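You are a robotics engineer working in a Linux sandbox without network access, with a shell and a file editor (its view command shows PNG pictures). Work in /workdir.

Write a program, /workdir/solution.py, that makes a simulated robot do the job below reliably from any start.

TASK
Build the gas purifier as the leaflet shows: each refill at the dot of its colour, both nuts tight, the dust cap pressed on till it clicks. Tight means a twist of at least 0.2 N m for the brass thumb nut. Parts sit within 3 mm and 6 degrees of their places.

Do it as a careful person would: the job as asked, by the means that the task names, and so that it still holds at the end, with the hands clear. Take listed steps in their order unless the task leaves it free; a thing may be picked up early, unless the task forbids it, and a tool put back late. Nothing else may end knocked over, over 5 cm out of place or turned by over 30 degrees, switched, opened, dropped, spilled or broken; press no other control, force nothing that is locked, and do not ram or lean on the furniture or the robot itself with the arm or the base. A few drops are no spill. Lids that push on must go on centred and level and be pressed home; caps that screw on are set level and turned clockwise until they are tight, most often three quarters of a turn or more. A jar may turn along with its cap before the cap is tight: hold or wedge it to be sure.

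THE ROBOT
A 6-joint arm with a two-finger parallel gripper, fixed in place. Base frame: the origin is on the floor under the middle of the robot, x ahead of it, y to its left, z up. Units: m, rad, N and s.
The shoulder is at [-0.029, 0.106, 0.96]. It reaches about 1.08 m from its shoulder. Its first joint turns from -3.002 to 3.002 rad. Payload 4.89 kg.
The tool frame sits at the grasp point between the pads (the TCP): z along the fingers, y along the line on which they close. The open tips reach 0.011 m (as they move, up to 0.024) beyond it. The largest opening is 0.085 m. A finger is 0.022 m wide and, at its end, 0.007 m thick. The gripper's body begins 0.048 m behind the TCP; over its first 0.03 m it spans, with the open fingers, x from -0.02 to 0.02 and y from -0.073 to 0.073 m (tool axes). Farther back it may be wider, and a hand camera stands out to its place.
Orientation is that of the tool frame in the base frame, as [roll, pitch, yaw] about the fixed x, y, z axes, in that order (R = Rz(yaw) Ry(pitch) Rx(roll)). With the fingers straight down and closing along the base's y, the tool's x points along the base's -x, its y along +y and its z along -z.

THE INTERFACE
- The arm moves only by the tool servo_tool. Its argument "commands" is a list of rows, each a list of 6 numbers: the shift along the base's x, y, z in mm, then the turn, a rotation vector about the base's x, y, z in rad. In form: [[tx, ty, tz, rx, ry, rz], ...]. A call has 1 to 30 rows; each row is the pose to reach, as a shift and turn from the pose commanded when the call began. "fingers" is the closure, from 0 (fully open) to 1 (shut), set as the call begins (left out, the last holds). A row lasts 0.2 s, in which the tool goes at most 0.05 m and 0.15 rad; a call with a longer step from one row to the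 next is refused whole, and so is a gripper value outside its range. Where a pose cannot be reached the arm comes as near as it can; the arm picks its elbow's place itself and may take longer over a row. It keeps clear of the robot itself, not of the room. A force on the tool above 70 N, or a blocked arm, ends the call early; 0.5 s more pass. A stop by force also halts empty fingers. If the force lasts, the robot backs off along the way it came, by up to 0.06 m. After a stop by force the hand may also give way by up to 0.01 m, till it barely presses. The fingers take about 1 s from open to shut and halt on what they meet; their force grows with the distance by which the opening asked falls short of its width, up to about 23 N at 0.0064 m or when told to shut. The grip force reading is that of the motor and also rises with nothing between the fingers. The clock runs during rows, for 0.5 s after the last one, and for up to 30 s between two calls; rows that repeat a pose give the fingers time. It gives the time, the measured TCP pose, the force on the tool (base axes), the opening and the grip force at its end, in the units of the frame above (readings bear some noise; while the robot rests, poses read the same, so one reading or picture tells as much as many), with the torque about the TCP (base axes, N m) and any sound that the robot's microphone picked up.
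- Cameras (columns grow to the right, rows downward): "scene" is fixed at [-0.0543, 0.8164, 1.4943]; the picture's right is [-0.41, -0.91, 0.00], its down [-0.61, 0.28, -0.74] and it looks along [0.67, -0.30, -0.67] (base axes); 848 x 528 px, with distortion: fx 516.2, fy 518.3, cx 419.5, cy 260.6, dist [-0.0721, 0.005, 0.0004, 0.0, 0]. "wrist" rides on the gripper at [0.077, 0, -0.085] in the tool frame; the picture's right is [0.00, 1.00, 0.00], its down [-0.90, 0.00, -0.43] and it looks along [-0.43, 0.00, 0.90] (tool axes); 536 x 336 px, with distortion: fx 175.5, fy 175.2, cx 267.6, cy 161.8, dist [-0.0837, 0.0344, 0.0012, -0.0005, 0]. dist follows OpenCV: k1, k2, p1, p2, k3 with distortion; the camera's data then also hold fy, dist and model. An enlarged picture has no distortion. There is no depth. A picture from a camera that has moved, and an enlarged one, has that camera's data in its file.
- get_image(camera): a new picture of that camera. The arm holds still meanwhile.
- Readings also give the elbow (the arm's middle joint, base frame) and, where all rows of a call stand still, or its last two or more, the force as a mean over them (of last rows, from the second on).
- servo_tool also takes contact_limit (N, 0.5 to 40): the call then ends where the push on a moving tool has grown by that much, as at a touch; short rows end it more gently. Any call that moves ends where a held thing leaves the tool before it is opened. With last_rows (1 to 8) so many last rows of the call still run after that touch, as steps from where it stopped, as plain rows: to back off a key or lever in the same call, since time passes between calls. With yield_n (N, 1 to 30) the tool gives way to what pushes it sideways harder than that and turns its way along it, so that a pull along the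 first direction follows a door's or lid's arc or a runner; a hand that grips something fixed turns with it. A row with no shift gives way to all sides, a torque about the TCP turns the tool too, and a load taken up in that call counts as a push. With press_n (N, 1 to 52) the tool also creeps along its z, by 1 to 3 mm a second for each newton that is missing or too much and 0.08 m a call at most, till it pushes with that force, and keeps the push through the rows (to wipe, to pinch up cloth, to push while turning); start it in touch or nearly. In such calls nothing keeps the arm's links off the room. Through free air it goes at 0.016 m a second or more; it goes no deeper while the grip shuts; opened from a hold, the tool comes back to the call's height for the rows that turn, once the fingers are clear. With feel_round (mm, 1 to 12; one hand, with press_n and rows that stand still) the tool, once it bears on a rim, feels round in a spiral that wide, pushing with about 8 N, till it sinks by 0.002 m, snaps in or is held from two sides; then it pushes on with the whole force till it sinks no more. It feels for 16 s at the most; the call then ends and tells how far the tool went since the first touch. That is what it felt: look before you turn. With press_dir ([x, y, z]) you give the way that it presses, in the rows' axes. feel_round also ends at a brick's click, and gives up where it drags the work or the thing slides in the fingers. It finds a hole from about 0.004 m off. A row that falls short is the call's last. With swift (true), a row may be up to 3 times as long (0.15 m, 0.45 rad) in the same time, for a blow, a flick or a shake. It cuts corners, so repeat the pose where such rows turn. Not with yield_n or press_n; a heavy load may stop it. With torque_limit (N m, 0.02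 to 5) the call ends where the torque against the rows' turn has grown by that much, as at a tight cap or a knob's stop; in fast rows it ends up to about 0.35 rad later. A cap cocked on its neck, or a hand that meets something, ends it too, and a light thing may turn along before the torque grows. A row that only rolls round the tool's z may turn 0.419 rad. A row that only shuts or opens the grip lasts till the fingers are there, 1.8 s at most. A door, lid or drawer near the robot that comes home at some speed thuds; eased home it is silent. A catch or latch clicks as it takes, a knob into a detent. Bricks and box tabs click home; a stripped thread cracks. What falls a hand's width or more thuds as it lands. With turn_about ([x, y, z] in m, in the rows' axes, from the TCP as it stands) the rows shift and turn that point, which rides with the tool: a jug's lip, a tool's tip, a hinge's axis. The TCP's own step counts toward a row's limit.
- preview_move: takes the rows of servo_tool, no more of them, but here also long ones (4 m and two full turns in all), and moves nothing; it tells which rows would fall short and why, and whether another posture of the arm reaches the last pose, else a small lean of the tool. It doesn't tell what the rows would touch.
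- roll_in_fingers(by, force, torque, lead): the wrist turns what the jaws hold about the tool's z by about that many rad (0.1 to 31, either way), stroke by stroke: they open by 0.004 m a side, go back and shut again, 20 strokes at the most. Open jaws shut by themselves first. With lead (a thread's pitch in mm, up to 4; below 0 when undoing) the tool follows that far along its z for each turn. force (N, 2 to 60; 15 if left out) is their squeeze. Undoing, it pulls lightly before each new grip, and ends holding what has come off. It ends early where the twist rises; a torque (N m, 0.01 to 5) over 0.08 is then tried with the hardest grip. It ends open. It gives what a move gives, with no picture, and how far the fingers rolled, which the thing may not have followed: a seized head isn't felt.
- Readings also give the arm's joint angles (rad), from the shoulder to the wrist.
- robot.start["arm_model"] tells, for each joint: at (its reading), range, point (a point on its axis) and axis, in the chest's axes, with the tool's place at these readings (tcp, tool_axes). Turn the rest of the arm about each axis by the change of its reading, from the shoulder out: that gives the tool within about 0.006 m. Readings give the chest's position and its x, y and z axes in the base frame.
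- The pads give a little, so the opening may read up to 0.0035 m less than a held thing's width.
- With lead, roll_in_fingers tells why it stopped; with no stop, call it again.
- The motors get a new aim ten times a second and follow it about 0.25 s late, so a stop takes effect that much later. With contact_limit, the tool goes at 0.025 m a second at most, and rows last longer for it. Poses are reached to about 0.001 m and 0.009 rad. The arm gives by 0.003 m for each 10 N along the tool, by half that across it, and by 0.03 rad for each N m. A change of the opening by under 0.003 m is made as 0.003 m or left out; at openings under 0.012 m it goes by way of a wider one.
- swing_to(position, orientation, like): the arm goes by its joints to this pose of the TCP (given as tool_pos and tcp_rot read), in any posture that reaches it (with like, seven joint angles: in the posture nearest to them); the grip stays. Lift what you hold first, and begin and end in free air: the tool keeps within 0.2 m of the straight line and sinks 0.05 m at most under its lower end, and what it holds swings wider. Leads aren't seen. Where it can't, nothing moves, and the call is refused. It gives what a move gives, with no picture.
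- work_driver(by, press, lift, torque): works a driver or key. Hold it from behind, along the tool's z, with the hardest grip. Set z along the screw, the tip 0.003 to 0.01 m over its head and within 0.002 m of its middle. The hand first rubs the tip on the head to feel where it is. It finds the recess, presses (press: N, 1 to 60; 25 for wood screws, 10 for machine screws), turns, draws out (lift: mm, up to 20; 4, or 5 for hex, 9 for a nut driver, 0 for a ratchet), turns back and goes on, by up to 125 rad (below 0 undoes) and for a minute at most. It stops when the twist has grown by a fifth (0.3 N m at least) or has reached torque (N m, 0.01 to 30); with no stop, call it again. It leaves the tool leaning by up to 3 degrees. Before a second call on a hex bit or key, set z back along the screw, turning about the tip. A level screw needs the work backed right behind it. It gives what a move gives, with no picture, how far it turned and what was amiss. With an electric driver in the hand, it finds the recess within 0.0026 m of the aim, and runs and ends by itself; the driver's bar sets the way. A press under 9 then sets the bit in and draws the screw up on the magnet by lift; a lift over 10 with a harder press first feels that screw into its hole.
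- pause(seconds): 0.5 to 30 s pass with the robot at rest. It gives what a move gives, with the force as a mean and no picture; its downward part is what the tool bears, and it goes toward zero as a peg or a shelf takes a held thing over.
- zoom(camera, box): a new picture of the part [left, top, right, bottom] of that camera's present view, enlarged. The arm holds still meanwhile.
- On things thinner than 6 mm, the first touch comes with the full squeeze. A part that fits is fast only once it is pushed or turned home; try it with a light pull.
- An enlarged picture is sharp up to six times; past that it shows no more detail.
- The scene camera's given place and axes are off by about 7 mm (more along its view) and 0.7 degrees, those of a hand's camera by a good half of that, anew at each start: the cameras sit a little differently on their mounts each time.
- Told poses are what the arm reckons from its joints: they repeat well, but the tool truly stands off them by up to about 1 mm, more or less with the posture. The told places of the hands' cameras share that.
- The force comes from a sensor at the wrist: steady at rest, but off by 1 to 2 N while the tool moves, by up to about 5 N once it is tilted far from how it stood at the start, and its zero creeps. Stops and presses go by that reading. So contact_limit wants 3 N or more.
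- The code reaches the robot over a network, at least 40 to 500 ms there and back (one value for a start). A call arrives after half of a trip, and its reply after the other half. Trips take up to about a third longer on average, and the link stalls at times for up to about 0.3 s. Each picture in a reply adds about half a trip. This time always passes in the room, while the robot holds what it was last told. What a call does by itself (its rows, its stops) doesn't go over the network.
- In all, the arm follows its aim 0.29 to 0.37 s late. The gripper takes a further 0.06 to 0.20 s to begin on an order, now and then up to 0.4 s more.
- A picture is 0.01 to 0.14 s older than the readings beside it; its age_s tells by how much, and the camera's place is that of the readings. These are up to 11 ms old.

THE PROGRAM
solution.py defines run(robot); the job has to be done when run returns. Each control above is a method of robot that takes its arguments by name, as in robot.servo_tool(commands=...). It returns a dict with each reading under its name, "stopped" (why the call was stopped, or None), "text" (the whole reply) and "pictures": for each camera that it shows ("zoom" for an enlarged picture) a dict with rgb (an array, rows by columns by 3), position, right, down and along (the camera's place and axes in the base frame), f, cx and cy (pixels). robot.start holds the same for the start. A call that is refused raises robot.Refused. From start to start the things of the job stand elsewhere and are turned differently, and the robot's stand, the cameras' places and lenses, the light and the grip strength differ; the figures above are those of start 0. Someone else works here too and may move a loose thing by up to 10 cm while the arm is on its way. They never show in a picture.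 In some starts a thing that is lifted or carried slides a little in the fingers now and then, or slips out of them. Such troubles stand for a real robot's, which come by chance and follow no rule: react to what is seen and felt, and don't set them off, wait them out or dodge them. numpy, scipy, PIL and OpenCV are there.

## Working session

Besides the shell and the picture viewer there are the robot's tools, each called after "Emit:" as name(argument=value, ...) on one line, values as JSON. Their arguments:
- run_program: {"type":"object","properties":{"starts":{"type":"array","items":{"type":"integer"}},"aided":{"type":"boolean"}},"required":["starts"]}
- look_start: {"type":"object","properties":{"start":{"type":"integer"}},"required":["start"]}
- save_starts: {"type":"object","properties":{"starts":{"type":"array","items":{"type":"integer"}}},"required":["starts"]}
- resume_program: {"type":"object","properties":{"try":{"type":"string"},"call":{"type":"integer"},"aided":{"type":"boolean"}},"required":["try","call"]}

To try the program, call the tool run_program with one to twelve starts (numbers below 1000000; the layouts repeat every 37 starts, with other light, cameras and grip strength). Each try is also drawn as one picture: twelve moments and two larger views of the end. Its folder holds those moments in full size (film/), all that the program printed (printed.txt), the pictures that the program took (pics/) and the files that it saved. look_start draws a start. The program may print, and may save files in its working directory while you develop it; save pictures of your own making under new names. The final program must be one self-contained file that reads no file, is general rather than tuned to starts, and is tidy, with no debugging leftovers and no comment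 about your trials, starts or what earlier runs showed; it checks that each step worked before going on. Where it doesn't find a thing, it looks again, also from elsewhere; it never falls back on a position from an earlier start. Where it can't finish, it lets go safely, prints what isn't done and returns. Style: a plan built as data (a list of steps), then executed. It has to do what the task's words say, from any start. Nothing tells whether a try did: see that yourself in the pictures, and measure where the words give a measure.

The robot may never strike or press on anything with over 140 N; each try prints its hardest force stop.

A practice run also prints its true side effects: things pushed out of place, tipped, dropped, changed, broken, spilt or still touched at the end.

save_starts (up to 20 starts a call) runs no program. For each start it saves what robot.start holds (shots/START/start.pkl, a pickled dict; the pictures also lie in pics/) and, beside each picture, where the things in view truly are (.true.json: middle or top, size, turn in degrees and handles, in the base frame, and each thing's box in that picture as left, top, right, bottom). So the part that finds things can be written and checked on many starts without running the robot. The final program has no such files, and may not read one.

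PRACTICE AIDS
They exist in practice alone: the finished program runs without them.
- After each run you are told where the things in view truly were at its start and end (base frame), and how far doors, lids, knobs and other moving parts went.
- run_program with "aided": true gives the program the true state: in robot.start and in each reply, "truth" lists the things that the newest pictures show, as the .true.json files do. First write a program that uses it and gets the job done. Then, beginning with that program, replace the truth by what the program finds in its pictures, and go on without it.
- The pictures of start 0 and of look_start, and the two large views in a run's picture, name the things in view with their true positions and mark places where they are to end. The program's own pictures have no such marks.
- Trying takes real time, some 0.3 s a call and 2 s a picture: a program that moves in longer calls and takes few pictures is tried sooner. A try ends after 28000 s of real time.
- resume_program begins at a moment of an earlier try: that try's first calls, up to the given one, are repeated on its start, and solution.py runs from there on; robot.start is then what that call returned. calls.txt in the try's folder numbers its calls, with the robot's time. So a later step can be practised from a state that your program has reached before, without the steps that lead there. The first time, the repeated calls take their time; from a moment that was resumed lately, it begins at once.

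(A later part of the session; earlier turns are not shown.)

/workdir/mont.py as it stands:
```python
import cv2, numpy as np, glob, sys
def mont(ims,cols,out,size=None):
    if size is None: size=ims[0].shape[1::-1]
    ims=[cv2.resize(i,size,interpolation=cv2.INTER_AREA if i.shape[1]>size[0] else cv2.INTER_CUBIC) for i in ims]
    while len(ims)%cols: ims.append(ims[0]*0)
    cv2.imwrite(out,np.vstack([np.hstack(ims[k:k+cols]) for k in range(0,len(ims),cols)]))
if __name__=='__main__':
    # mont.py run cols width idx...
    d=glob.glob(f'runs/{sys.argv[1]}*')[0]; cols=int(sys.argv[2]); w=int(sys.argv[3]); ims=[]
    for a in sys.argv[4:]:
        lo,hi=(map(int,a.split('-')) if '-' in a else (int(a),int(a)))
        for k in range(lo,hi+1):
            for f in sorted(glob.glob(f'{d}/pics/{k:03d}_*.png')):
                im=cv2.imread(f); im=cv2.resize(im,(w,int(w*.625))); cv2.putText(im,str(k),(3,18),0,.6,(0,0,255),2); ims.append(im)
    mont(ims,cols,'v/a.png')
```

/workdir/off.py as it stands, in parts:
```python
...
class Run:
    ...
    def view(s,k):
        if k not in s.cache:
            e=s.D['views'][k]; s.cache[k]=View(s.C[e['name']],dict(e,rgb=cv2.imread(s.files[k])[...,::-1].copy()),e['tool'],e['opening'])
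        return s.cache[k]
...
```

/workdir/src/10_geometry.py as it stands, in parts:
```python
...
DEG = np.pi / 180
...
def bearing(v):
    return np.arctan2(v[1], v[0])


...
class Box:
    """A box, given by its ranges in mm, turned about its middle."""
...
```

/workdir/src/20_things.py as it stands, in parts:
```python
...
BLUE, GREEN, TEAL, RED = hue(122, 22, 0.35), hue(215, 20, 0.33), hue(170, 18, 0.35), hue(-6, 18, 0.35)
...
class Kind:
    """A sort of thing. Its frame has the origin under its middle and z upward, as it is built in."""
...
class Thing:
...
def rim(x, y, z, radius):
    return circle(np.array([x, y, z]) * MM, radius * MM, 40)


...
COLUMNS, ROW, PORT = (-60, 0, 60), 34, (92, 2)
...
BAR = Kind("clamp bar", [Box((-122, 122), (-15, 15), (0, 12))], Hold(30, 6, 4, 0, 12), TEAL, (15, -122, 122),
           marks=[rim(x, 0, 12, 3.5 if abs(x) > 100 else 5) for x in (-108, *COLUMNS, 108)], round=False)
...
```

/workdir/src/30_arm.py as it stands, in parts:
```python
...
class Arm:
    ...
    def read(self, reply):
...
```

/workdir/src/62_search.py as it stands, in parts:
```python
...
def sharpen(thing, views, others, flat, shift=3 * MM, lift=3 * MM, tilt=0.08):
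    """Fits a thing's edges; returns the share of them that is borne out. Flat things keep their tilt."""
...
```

View /workdir/v/a.png

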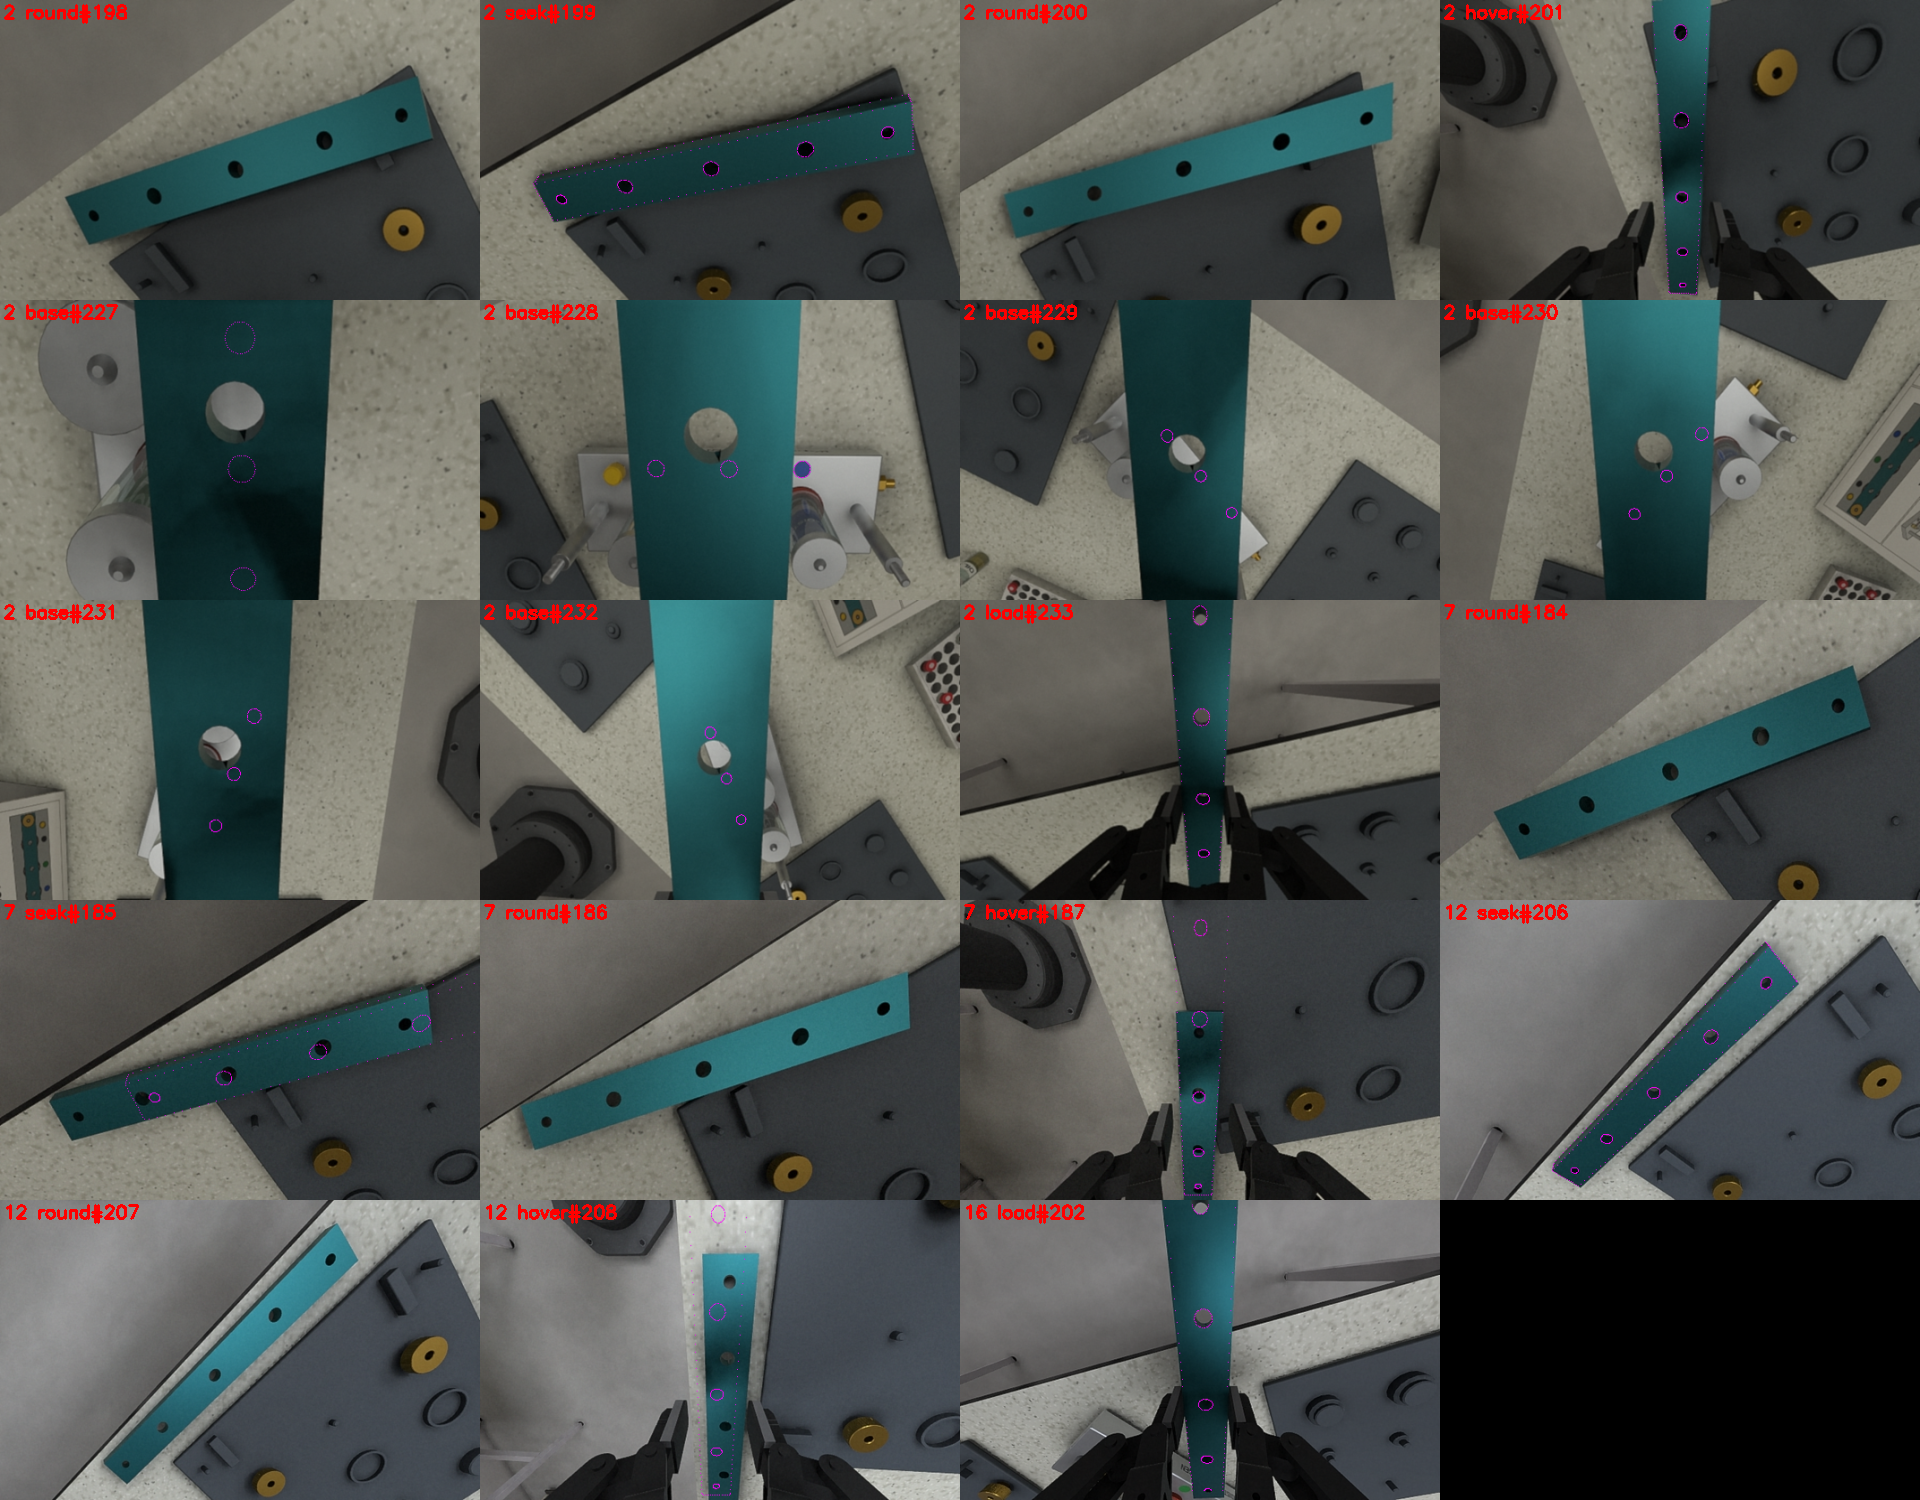

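```bash
cd /workdir; cat > v/t.py <<'EOF'
exec(open('/workdir/off.py').read())
def bar(w=16,l=122,t=12,re=3.5,rp=5,xe=108):
    return Kind("clamp bar", [Box((-l, l), (-w, w), (0, t))], BAR.hold, TEAL, (w, -l, l),marks=[rim(x, 0, t, re if abs(x) > 100 else rp) for x in (-xe, *COLUMNS, xe)], round=False)
sets=[]
for n,ks in ((2,(198,199,200,201)),(16,(203,204,205)),(16,(206,207,208,209)),(12,(230,231,232,233))):
    R=Run(f'042_start{n}'); e=[e for e in R.log if e['tag']=='seek' and e['view']==ks[1]][0]
    sets.append(([R.view(k) for k in ks],e['things'][0][1]))
def score(**k):
    s=[]
    for views,pose in sets:
        t=Thing(bar(**k),pose)
        for _ in range(2): sh=sharpen(t,views,[],False)
        s.append(sh)
    return np.round(s,2),round(np.mean(s),3)
P=dict(w=16,l=122,t=12,re=3.5,rp=5,xe=108)
for name,vals in (('w',(15,15.5,16,16.5)),('l',(120,121,122,123,124)),('t',(10,11,12,13)),('re',(3.25,3.5,3.75,4,4.25)),('rp',(4.5,4.75,5,5.25)),('xe',(107.5,108,108.5))):
    r=[(score(**{**P,name:v})[1],v) for v in vals]; print(name,r); P[name]=max(r)[1]
print(P)
R=Run('042_start2'); ims=[]
for k,box in ((228,(0,280,250,480)),(228,(560,280,848,500)),(230,(500,130,760,330)),(233,(340,0,500,130))):
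    im=R.view(k).rgb[...,::-1]; print(im.shape); s=im.shape[1]/848; x0,y0,x1,y1=[int(b*s) for b in box]; ims.append(cv2.resize(im[y0:y1,x0:x1],(640,500),interpolation=cv2.INTER_CUBIC))
mont(ims,2,'v/a.png')
EOF
timeout 500 python3 v/t.py
```

```text
w [(np.float64(0.678), 15), (np.float64(0.783), 15.5), (np.float64(0.825), 16), (np.float64(0.731), 16.5)]
l [(np.float64(0.748), 120), (np.float64(0.796), 121), (np.float64(0.825), 122), (np.float64(0.782), 123), (np.float64(0.738), 124)]
t [(np.float64(0.813), 10), (np.float64(0.822), 11), (np.float64(0.825), 12), (np.float64(0.822), 13)]
re [(np.float64(0.857), 3.25), (np.float64(0.825), 3.5), (np.float64(0.78), 3.75), (np.float64(0.738), 4), (np.float64(0.697), 4.25)]
rp [(np.float64(0.917), 4.5), (np.float64(0.905), 4.75), (np.float64(0.857), 5), (np.float64(0.782), 5.25)]
xe [(np.float64(0.882), 107.5), (np.float64(0.917), 108), (np.float64(0.918), 108.5)]
{'w': 16, 'l': 122, 't': 12, 're': 3.25, 'rp': 4.5, 'xe': 108.5}
(332, 536, 3)
(332, 536, 3)
(332, 536, 3)
(332, 536, 3)
```

View /workdir/v/a.png

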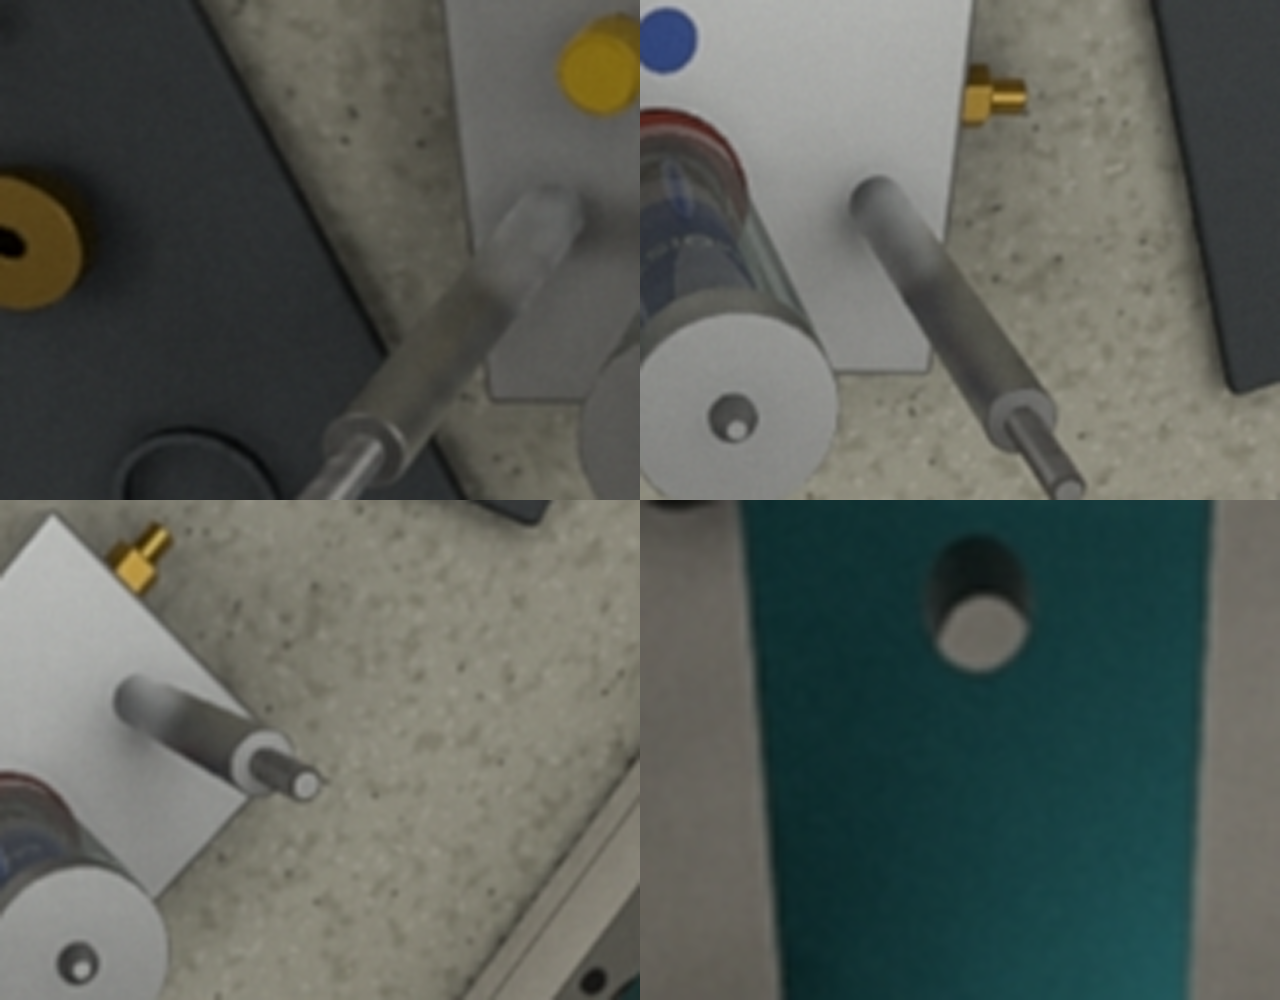

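```bash
cd /workdir; grep -v -E " (near|far|round)#" runs/042_start16/log.txt | tail -14 | cut -c1-170; for s in 2 7 12 16; do echo == $s; awk '/STEP 16/{exit} 1' runs/042_start$s/log.txt | grep -E " (STEP|lined|lower|feel|top|TROUBLE|heard|stage|set|ring#[0-9]*|press) " | sed 's/np.float64//g; s/\] \[.*//; s/ at the.*//; s/ at its.*//; s/ call.*//' | awk '{t=$1; $1=""; if($2=="STEP") printf "\n%s",t; printf "%s;",$0}' | cut -c1-330; echo; done
```

```text
1078.2 hover#234 0.66 0.79 [-0.57 0.31 0.13]
1080.9 down 0.00
1082.2 grip 31.90 26.10 [0.20 0.20 2.20]
1086.5 base#235 0.00 [0.00 0.00 0.01] [0.00 0.00 0.00] 0.00
1090.0 base#236 0.77 [0.00 0.00 0.02] [1.14 0.45 -0.00] 1.19
1092.6 base#237 0.00 [0.00 0.00 0.00] [0.00 0.00 0.00] 0.00
1096.4 base#238 0.00 [0.00 0.00 0.00] [0.00 0.00 0.00] 0.00
1101.8 base#239 0.00 [0.00 0.00 0.00] [0.00 0.00 0.00] 0.00
1108.6 base#240 0.00 [0.00 0.00 0.00] [0.00 0.00 0.00] 0.00
1108.6 TROUBLE the base is not to be seen
1115.7 load#241 0.68 [0.68 0.63 0.21 0.16 0.14 0.10] [-0.34 0.09 -0.08] [0.01 -0.37 0.21] 31.90
1119.1 set 11.32
1121.8 heard heard: thud
1121.8 ERROR Trouble('3 attempts have failed')
== 2

52.0 STEP 0 dust cap on the port; lined [0.36 -0.03 13.83]; lower [0.30 -0.07 5.53; heard heard: snap; press 31.84 [-2.40 -1.80 13.50];
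117.4 STEP 1 seal ring; lined [-0.07 0.15 0.15]; ring#40 1.98 [0.14 -0.19 -0.75] 1.29 7.01;
168.6 STEP 2 seal ring; lined [-0.04 -0.30 0.04]; ring#52 1.67 [3.27 1.91 6.78] 27.11 60.23; ring#54 1.23 [0.53 0.43 0.19] 0.45 -4.22;
251.9 STEP 3 seal ring; lined [0.33 0.10 -0.05]; ring#66 1.72 [1.72 2.81 6.30] 26.98 97.59; ring#68 1.80 [-0.09 -0.47 -0.76] 1.25 -18.22;
326.4 STEP 4 frit; lined [-0.38 0.06 23.12]; lower [-0.06 -0.20 18.02; feel 0]] | stopped in row 8: it sank and bears again, or is held from two sides; the commanded pose is now the measured one; lower [0.28 -0.81 -0.25; top -1.49 [1.00 0.20 2.00];
368.8 STEP 5 frit; lined [-0.25 -0.52 23.55]; lower [-0.24 -0.75 -0.55; top -1.18 [0.70 -0.50 1.10];
403.5 STEP 6 frit; lined [-0.33 0.07 23.21]; lower [-0.11 0.07 -0.39; top -1.25 [0.90 -0.80 1.30];
441.0 STEP 7 blue refill; lined [0.01 -0.37 14.08]; lower [-0.22 -0.15 -0.22; top -1.42 [1.10 -0.40 1.60];
476.1 STEP 8 green refill; lined [-0.01 0.51 14.52]; lower [0.04 0.53 -1.07; top -3.05 [1.20 0.30 4.40];
513.6 STEP 9 black refill; lined [-0.40 0.06 14.31]; lower [0.06 0.02 -0.99; top -2.95 [1.70 -0.80 2.90];
551.0 STEP 10 sleeve; stage ((0.09056008648720794), -45, [45, 45], (0.9999999999999999), array([453., 470., 750.])); set 5.64; lined [-0.66 -0.04 93.45]; lower [-0.56 0.04 0.34; top -0.46 [1.30 0.30 1.90];
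626.1 STEP 11 sleeve; stage ((0.001671892341316211), -45, [45, 45], (1.0), array([432., 464., 750.])); set 6.05; lined [0.35 0.47 93.56]; lower [0.13 0.46 0.66; top -0.03 [1.60 -0.40 2.20];
698.5 STEP 12 sleeve; stage ((0.0051964424308704755), -45, [45, 45], (0.9999999999999999), array([425., 472., 750.])); set 5.74; lined [-0.26 -0.08 93.53]; lower [0.01 -0.20 0.43; top -0.39 [1.90 -0.40 1.90];
773.5 STEP 13 sleeve head; lined [0.18 -0.12 9.94]; lower [-0.32 0.22 -2.66; top -1.92 [2.10 -0.20 2.30];
811.8 STEP 14 sleeve head; TROUBLE stopped in row 4: the held thing left the tool; the commanded pose is now the measured one; lined [0.33 -0.17 10.11]; lower [-0.13 0.34 -2.29; top -1.85 [0.90 -0.20 2.10];
908.1 STEP 15 sleeve head; lined [-0.36 -0.07 10.34]; lower [-0.18 0.10 -2.25; top -1.81 [1.50 -0.40 2.20];

== 7

55.1 STEP 0 dust cap on the port; lined [0.47 -0.51 14.51]; lower [0.18 -0.39 4.31; heard heard: snap; press 31.23 [-3.00 -1.40 15.50];
123.0 STEP 1 seal ring; TROUBLE the fingers did not close on the seal ring; heard heard: thud; lined [-0.22 0.30 0.43]; ring#47 1.72 [-0.95 4.21 6.84] 27.43 -77.31; ring#49 1.73 [-0.29 -0.24 -0.79] 0.92 19.85;
231.8 STEP 2 seal ring; lined [0.35 0.05 0.36]; ring#61 1.80 [-1.73 0.29 6.26] 26.16 -91.62; ring#63 1.80 [0.15 0.20 -0.77] 1.00 13.11;
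317.4 STEP 3 seal ring; lined [0.19 -0.29 0.20]; ring#75 1.74 [0.56 4.15 6.96] 28.12 74.68; ring#77 1.79 [-0.32 0.27 -0.66] 1.09 -25.65;
396.0 STEP 4 frit; lined [-0.46 -0.51 23.09]; lower [-0.42 0.19 -0.91; top -2.03 [-0.10 -0.30 0.80];
434.3 STEP 5 frit; lined [0.10 0.11 23.06]; lower [-0.08 -0.27 -1.54; top -1.85 [0.70 -0.50 1.20];
471.4 STEP 6 frit; lined [0.30 -0.04 24.35]; lower [0.28 -0.34 -0.65; top -1.89 [0.10 0.00 -0.10];
510.1 STEP 7 blue refill; lined [0.15 -0.55 14.60]; lower [-0.02 -0.13 -0.60; top -3.14 [-0.70 -0.70 0.60];
547.5 STEP 8 green refill; lined [0.29 0.07 14.52]; lower [-0.02 -0.04 -0.97; top -2.47 [-0.40 -0.40 0.30];
585.6 STEP 9 black refill; lined [0.06 -0.61 14.40]; lower [-0.91 -0.14 -0.30; top -1.84 [-0.20 -0.30 1.10];
630.2 STEP 10 sleeve; lined [-0.52 -0.40 93.86]; lower [-0.60 0.65 -1.14; top -1.81 [-0.60 -0.60 1.20];
677.9 STEP 11 sleeve; stage ((0.002878815611331265), -45, [45, 45], (0.9999999999999999), array([390., 438., 750.])); set 5.98; lined [0.45 0.02 93.58]; lower [0.07 0.39 -0.52; top -0.43 [-0.70 -0.40 1.00];
752.4 STEP 12 sleeve; stage ((0.0017751919713135773), -45, [45, 45], (1.0), array([398., 431., 750.])); set 5.48; lined [0.33 -0.54 93.08]; lower [-0.23 -0.59 -0.62; top -0.62 [-0.10 -0.20 1.70];
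826.2 STEP 13 sleeve head; lined [-0.03 -0.21 10.41]; lower [-0.43 -0.19 -2.29; top -2.30 [-0.10 -0.20 0.50];
866.8 STEP 14 sleeve head; lined [0.27 0.29 9.57]; lower [-0.06 0.66 -2.13; top -2.35 [-0.50 -0.80 0.80];
902.6 STEP 15 sleeve head; lined [-0.04 -0.32 10.11]; lower [-0.10 0.28 1.11; top -2.06 [0.40 -0.40 1.10];

== 12

61.6 STEP 0 dust cap on the port; lined [0.12 0.34 14.16]; lower [-0.03 0.17 5.06; heard heard: snap; press 31.17 [-4.20 1.60 14.60];
121.7 STEP 1 seal ring; lined [0.42 0.50 -0.58]; ring#55 1.80 [0.70 -0.72 6.21] 21.92 72.70; ring#57 1.77 [0.31 0.15 -0.69] 1.22 1.18;
190.8 STEP 2 seal ring; lined [-0.43 -0.48 -0.11]; ring#69 1.60 [-2.13 3.22 7.78] 23.03 -43.88; ring#71 1.79 [-0.10 -0.59 -0.86] 1.40 -42.63;
266.2 STEP 3 seal ring; lined [0.53 0.62 0.17]; ring#83 1.67 [-4.86 1.00 7.08] 27.86 -20.76; ring#85 1.77 [0.29 -0.08 -0.72] 0.64 -11.32;
342.3 STEP 4 frit; lined [-0.21 -0.39 23.56]; lower [-0.19 -0.17 -0.34; top -1.69 [-0.70 -0.40 1.10];
382.7 STEP 5 frit; lined [0.35 0.57 22.91]; lower [0.63 -0.18 -1.19; top -2.01 [-0.30 -0.20 0.70];
416.4 STEP 6 frit; lined [-0.46 0.23 23.57]; lower [0.05 0.31 -0.83; top -1.77 [0.10 -0.60 -0.30];
454.6 STEP 7 blue refill; lined [-0.06 -0.43 14.70]; lower [0.05 -0.17 -0.60; top -1.42 [0.00 -0.40 1.00];
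490.7 STEP 8 green refill; heard heard: thud; TROUBLE stopped in row 12: the held thing left the tool; the commanded pose is now the measured one; stage ((0.02605942447625156), -45, [52, 45], (1.0), array([670., 12., 751.])); set 6.72; lined [0.60 0.20 13.32]; lower [0.28 0.19 -0.98; top -1.88 [0.50 -0.10 0.20];
626.0 STEP 9 black refill; lined [-0.13 0.19 13.93]; lower [0.24 0.33 -1.47; top -1.99 [0.80 -0.40 0.40];
662.7 STEP 10 sleeve; lined [-0.37 0.23 93.75]; lower [-0.32 -0.18 0.55; top -0.20 [0.50 -0.40 0.00];
708.1 STEP 11 sleeve; lined [0.01 -0.33 93.86]; lower [0.25 0.72 0.16; top -0.83 [-0.10 -0.90 0.90];
751.1 STEP 12 sleeve; lined [-0.05 0.40 93.23]; lower [0.72 0.26 -2.27; top -1.77 [0.00 -0.40 0.00];
793.6 STEP 13 sleeve head; lined [0.48 0.31 9.72]; lower [0.39 0.27 -2.48; top -2.50 [0.40 -0.30 -0.10];
829.9 STEP 14 sleeve head; lined [-0.26 -0.02 10.52]; lower [0.00 0.32 -2.28; top -2.28 [0.50 -0.50 0.60];
865.3 STEP 15 sleeve head; lined [-0.22 0.58 10.64]; lower [0.45 0.76 -2.56; top -2.53 [0.60 0.00 0.50];

== 16

49.6 STEP 0 dust cap on the port; lined [-0.55 0.26 13.66]; lower [-0.33 0.22 5.16; heard heard: snap; press 31.28 [-2.30 -2.60 12.70];
114.4 STEP 1 seal ring; TROUBLE the fingers did not close on the seal ring; lined [-0.49 0.28 0.65]; ring#47 1.88 [-0.32 -0.01 -0.79] 1.13 2.94;
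187.7 STEP 2 seal ring; lined [0.14 -0.43 -0.24]; ring#59 1.98 [-0.41 -1.37 6.86] 23.32 160.18; ring#61 1.74 [0.31 -0.07 -0.81] 0.69 17.11;
264.3 STEP 3 seal ring; lined [-0.31 0.39 -0.55]; ring#73 1.79 [0.94 3.15 6.43] 26.98 90.08; ring#75 1.74 [0.12 -0.61 -0.46] 0.84 61.81;
335.6 STEP 4 frit; lined [-0.20 0.54 23.04]; lower [-0.02 0.28 17.64; feel 0]] | stopped in row 8: it sank and bears again, or is held from two sides; the commanded pose is now the measured one; lower [0.10 -0.29 -1.52; top -1.46 [0.60 1.70 1.10];
377.1 STEP 5 frit; lined [0.51 -0.40 23.61]; lower [0.43 -0.12 -1.09; top -1.46 [0.90 0.60 1.70];
411.6 STEP 6 frit; lined [0.32 0.44 24.06]; lower [0.02 0.77 -0.44; top -1.18 [0.00 0.90 1.50];
447.6 STEP 7 blue refill; lined [-0.49 -0.40 14.43]; lower [-0.53 0.11 -0.87; top -2.75 [0.50 0.10 0.50];
485.6 STEP 8 green refill; lined [-0.29 0.52 14.16]; lower [-0.34 0.75 8.16; feel 1, -0.0002, 1.0]]; lower [0.29 0.16 -0.56; top -2.88 [1.30 -0.20 1.50];
538.6 STEP 9 black refill; stage ((6.808981800775833), -45, [45, 45], (1.0), array([373., 515., 751.])); set 5.45; lined [-0.35 0.14 14.88]; lower [-0.12 0.42 -0.52; top -1.32 [0.90 1.30 1.00];
605.8 STEP 10 sleeve; stage ((0.028706964193120292), -45, [45, 45], (1.0), array([455., 468., 751.])); set 5.06; lined [-0.24 -0.54 93.54]; lower [-0.55 -0.52 -3.46; top -0.60 [1.40 2.20 1.40];
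675.6 STEP 11 sleeve; stage ((0.003131879067261048), -45, [45, 45], (1.0), array([455., 468., 751.])); set 6.02; lined [0.34 0.57 93.42]; lower [-0.43 0.34 -0.28; top -0.44 [0.60 1.00 1.20];
743.9 STEP 12 sleeve; stage ((0.0020591975927606886), -45, [45, 45], (1.0), array([455., 468., 751.])); set 5.03; lined [0.34 0.28 93.38]; lower [-0.21 0.32 0.17; top -0.07 [0.50 1.30 1.30];
813.0 STEP 13 sleeve head; lined [0.28 0.32 9.36]; lower [0.12 0.17 -2.34; top -2.24 [1.40 1.30 1.70];
845.6 STEP 14 sleeve head; lined [0.22 0.48 9.96]; lower [-0.15 0.44 -2.04; top -1.90 [1.00 1.00 1.30];
879.3 STEP 15 sleeve head; lined [-0.47 0.33 10.25]; lower [-0.76 0.24 -1.85; top -1.76 [1.50 1.20 1.10];
```

```bash
cd /workdir; cat > v/t.py <<'EOF'
exec(open('/workdir/off.py').read())
R=Run('042_start16'); ims=[]
for k in (202,216,241): v=R.view(k); print(np.round(v.tool[:3,3],3), np.round(bearing(v.tool[:3,0])/DEG)); ims.append(cv2.resize(v.rgb[...,::-1],(800,500)))
ims.append(cv2.resize(cv2.imread(sorted(glob.glob('runs/042_start16/film/*'))[-1]),(800,500)))
mont(ims,2,'v/a.png')
EOF
timeout 100 python3 v/t.py; cat v/mapview.py | head -30
```

```text
[0.455 0.468 0.807] -151.0
[0.456 0.469 0.806] -150.0
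[0.622 0.27  0.806] -174.0
exec(open('/workdir/off.py').read())
log=lambda *a,**k:None
exec(open('/workdir/src/dev_ckpt.py').read())
LUT=cv2.applyColorMap(np.arange(256,dtype=np.uint8)[None],cv2.COLORMAP_JET)[0].tolist()
def topview(b,centre,half=.2,px=480):
    im=np.full((px,px,3),255,np.uint8); out=unit((centre-b.linkage.root)*[1,1,0]); zone=frame(np.r_[centre[:2],b.top],axes_from(cross(out,Z),Z))
    def put(pts,col=None,r=1):
        L=apply(inverse(zone),pts); L=L[np.argsort(L[:,2])]
        for p in L:
            c=col or LUT[int(np.clip(p[2]/.25*255,0,255))]
            cv2.circle(im,(int(px/2+p[0]/half*px/2),int(px/2-p[1]/half*px/2)),r,c,-1)
    put(b.bare,(200,255,200),3); put(b.boards,(180,180,180),2); put(b.clutter,None,2)
    for t in b.things: put(apply(t.pose,t.kind.skin),(0,0,0) if 'refill' not in t.kind.name else (200,0,200))
    return im
if __name__=='__main__':
  ims=[]
  for a in sys.argv[1:]:
    n,run,name=a.split(':'); b=U(open('maps/%02d.pkl'%int(n),'rb')).load(); t=[t for t in b.things if t.kind.name.startswith(name)][-1]
    R=Run('%s_start%s'%(run,n)); vs=R.views('near','far'); v=min(vs,key=lambda v:norm(v.project(t.middle)-v.size/2))
    ims+=[topview(b,t.middle),patch(v,[t]+[x for x in b.things if x is not t and x.kind is not BASE],.3,480)]
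  mont(ims,4,'v/a.png')
```

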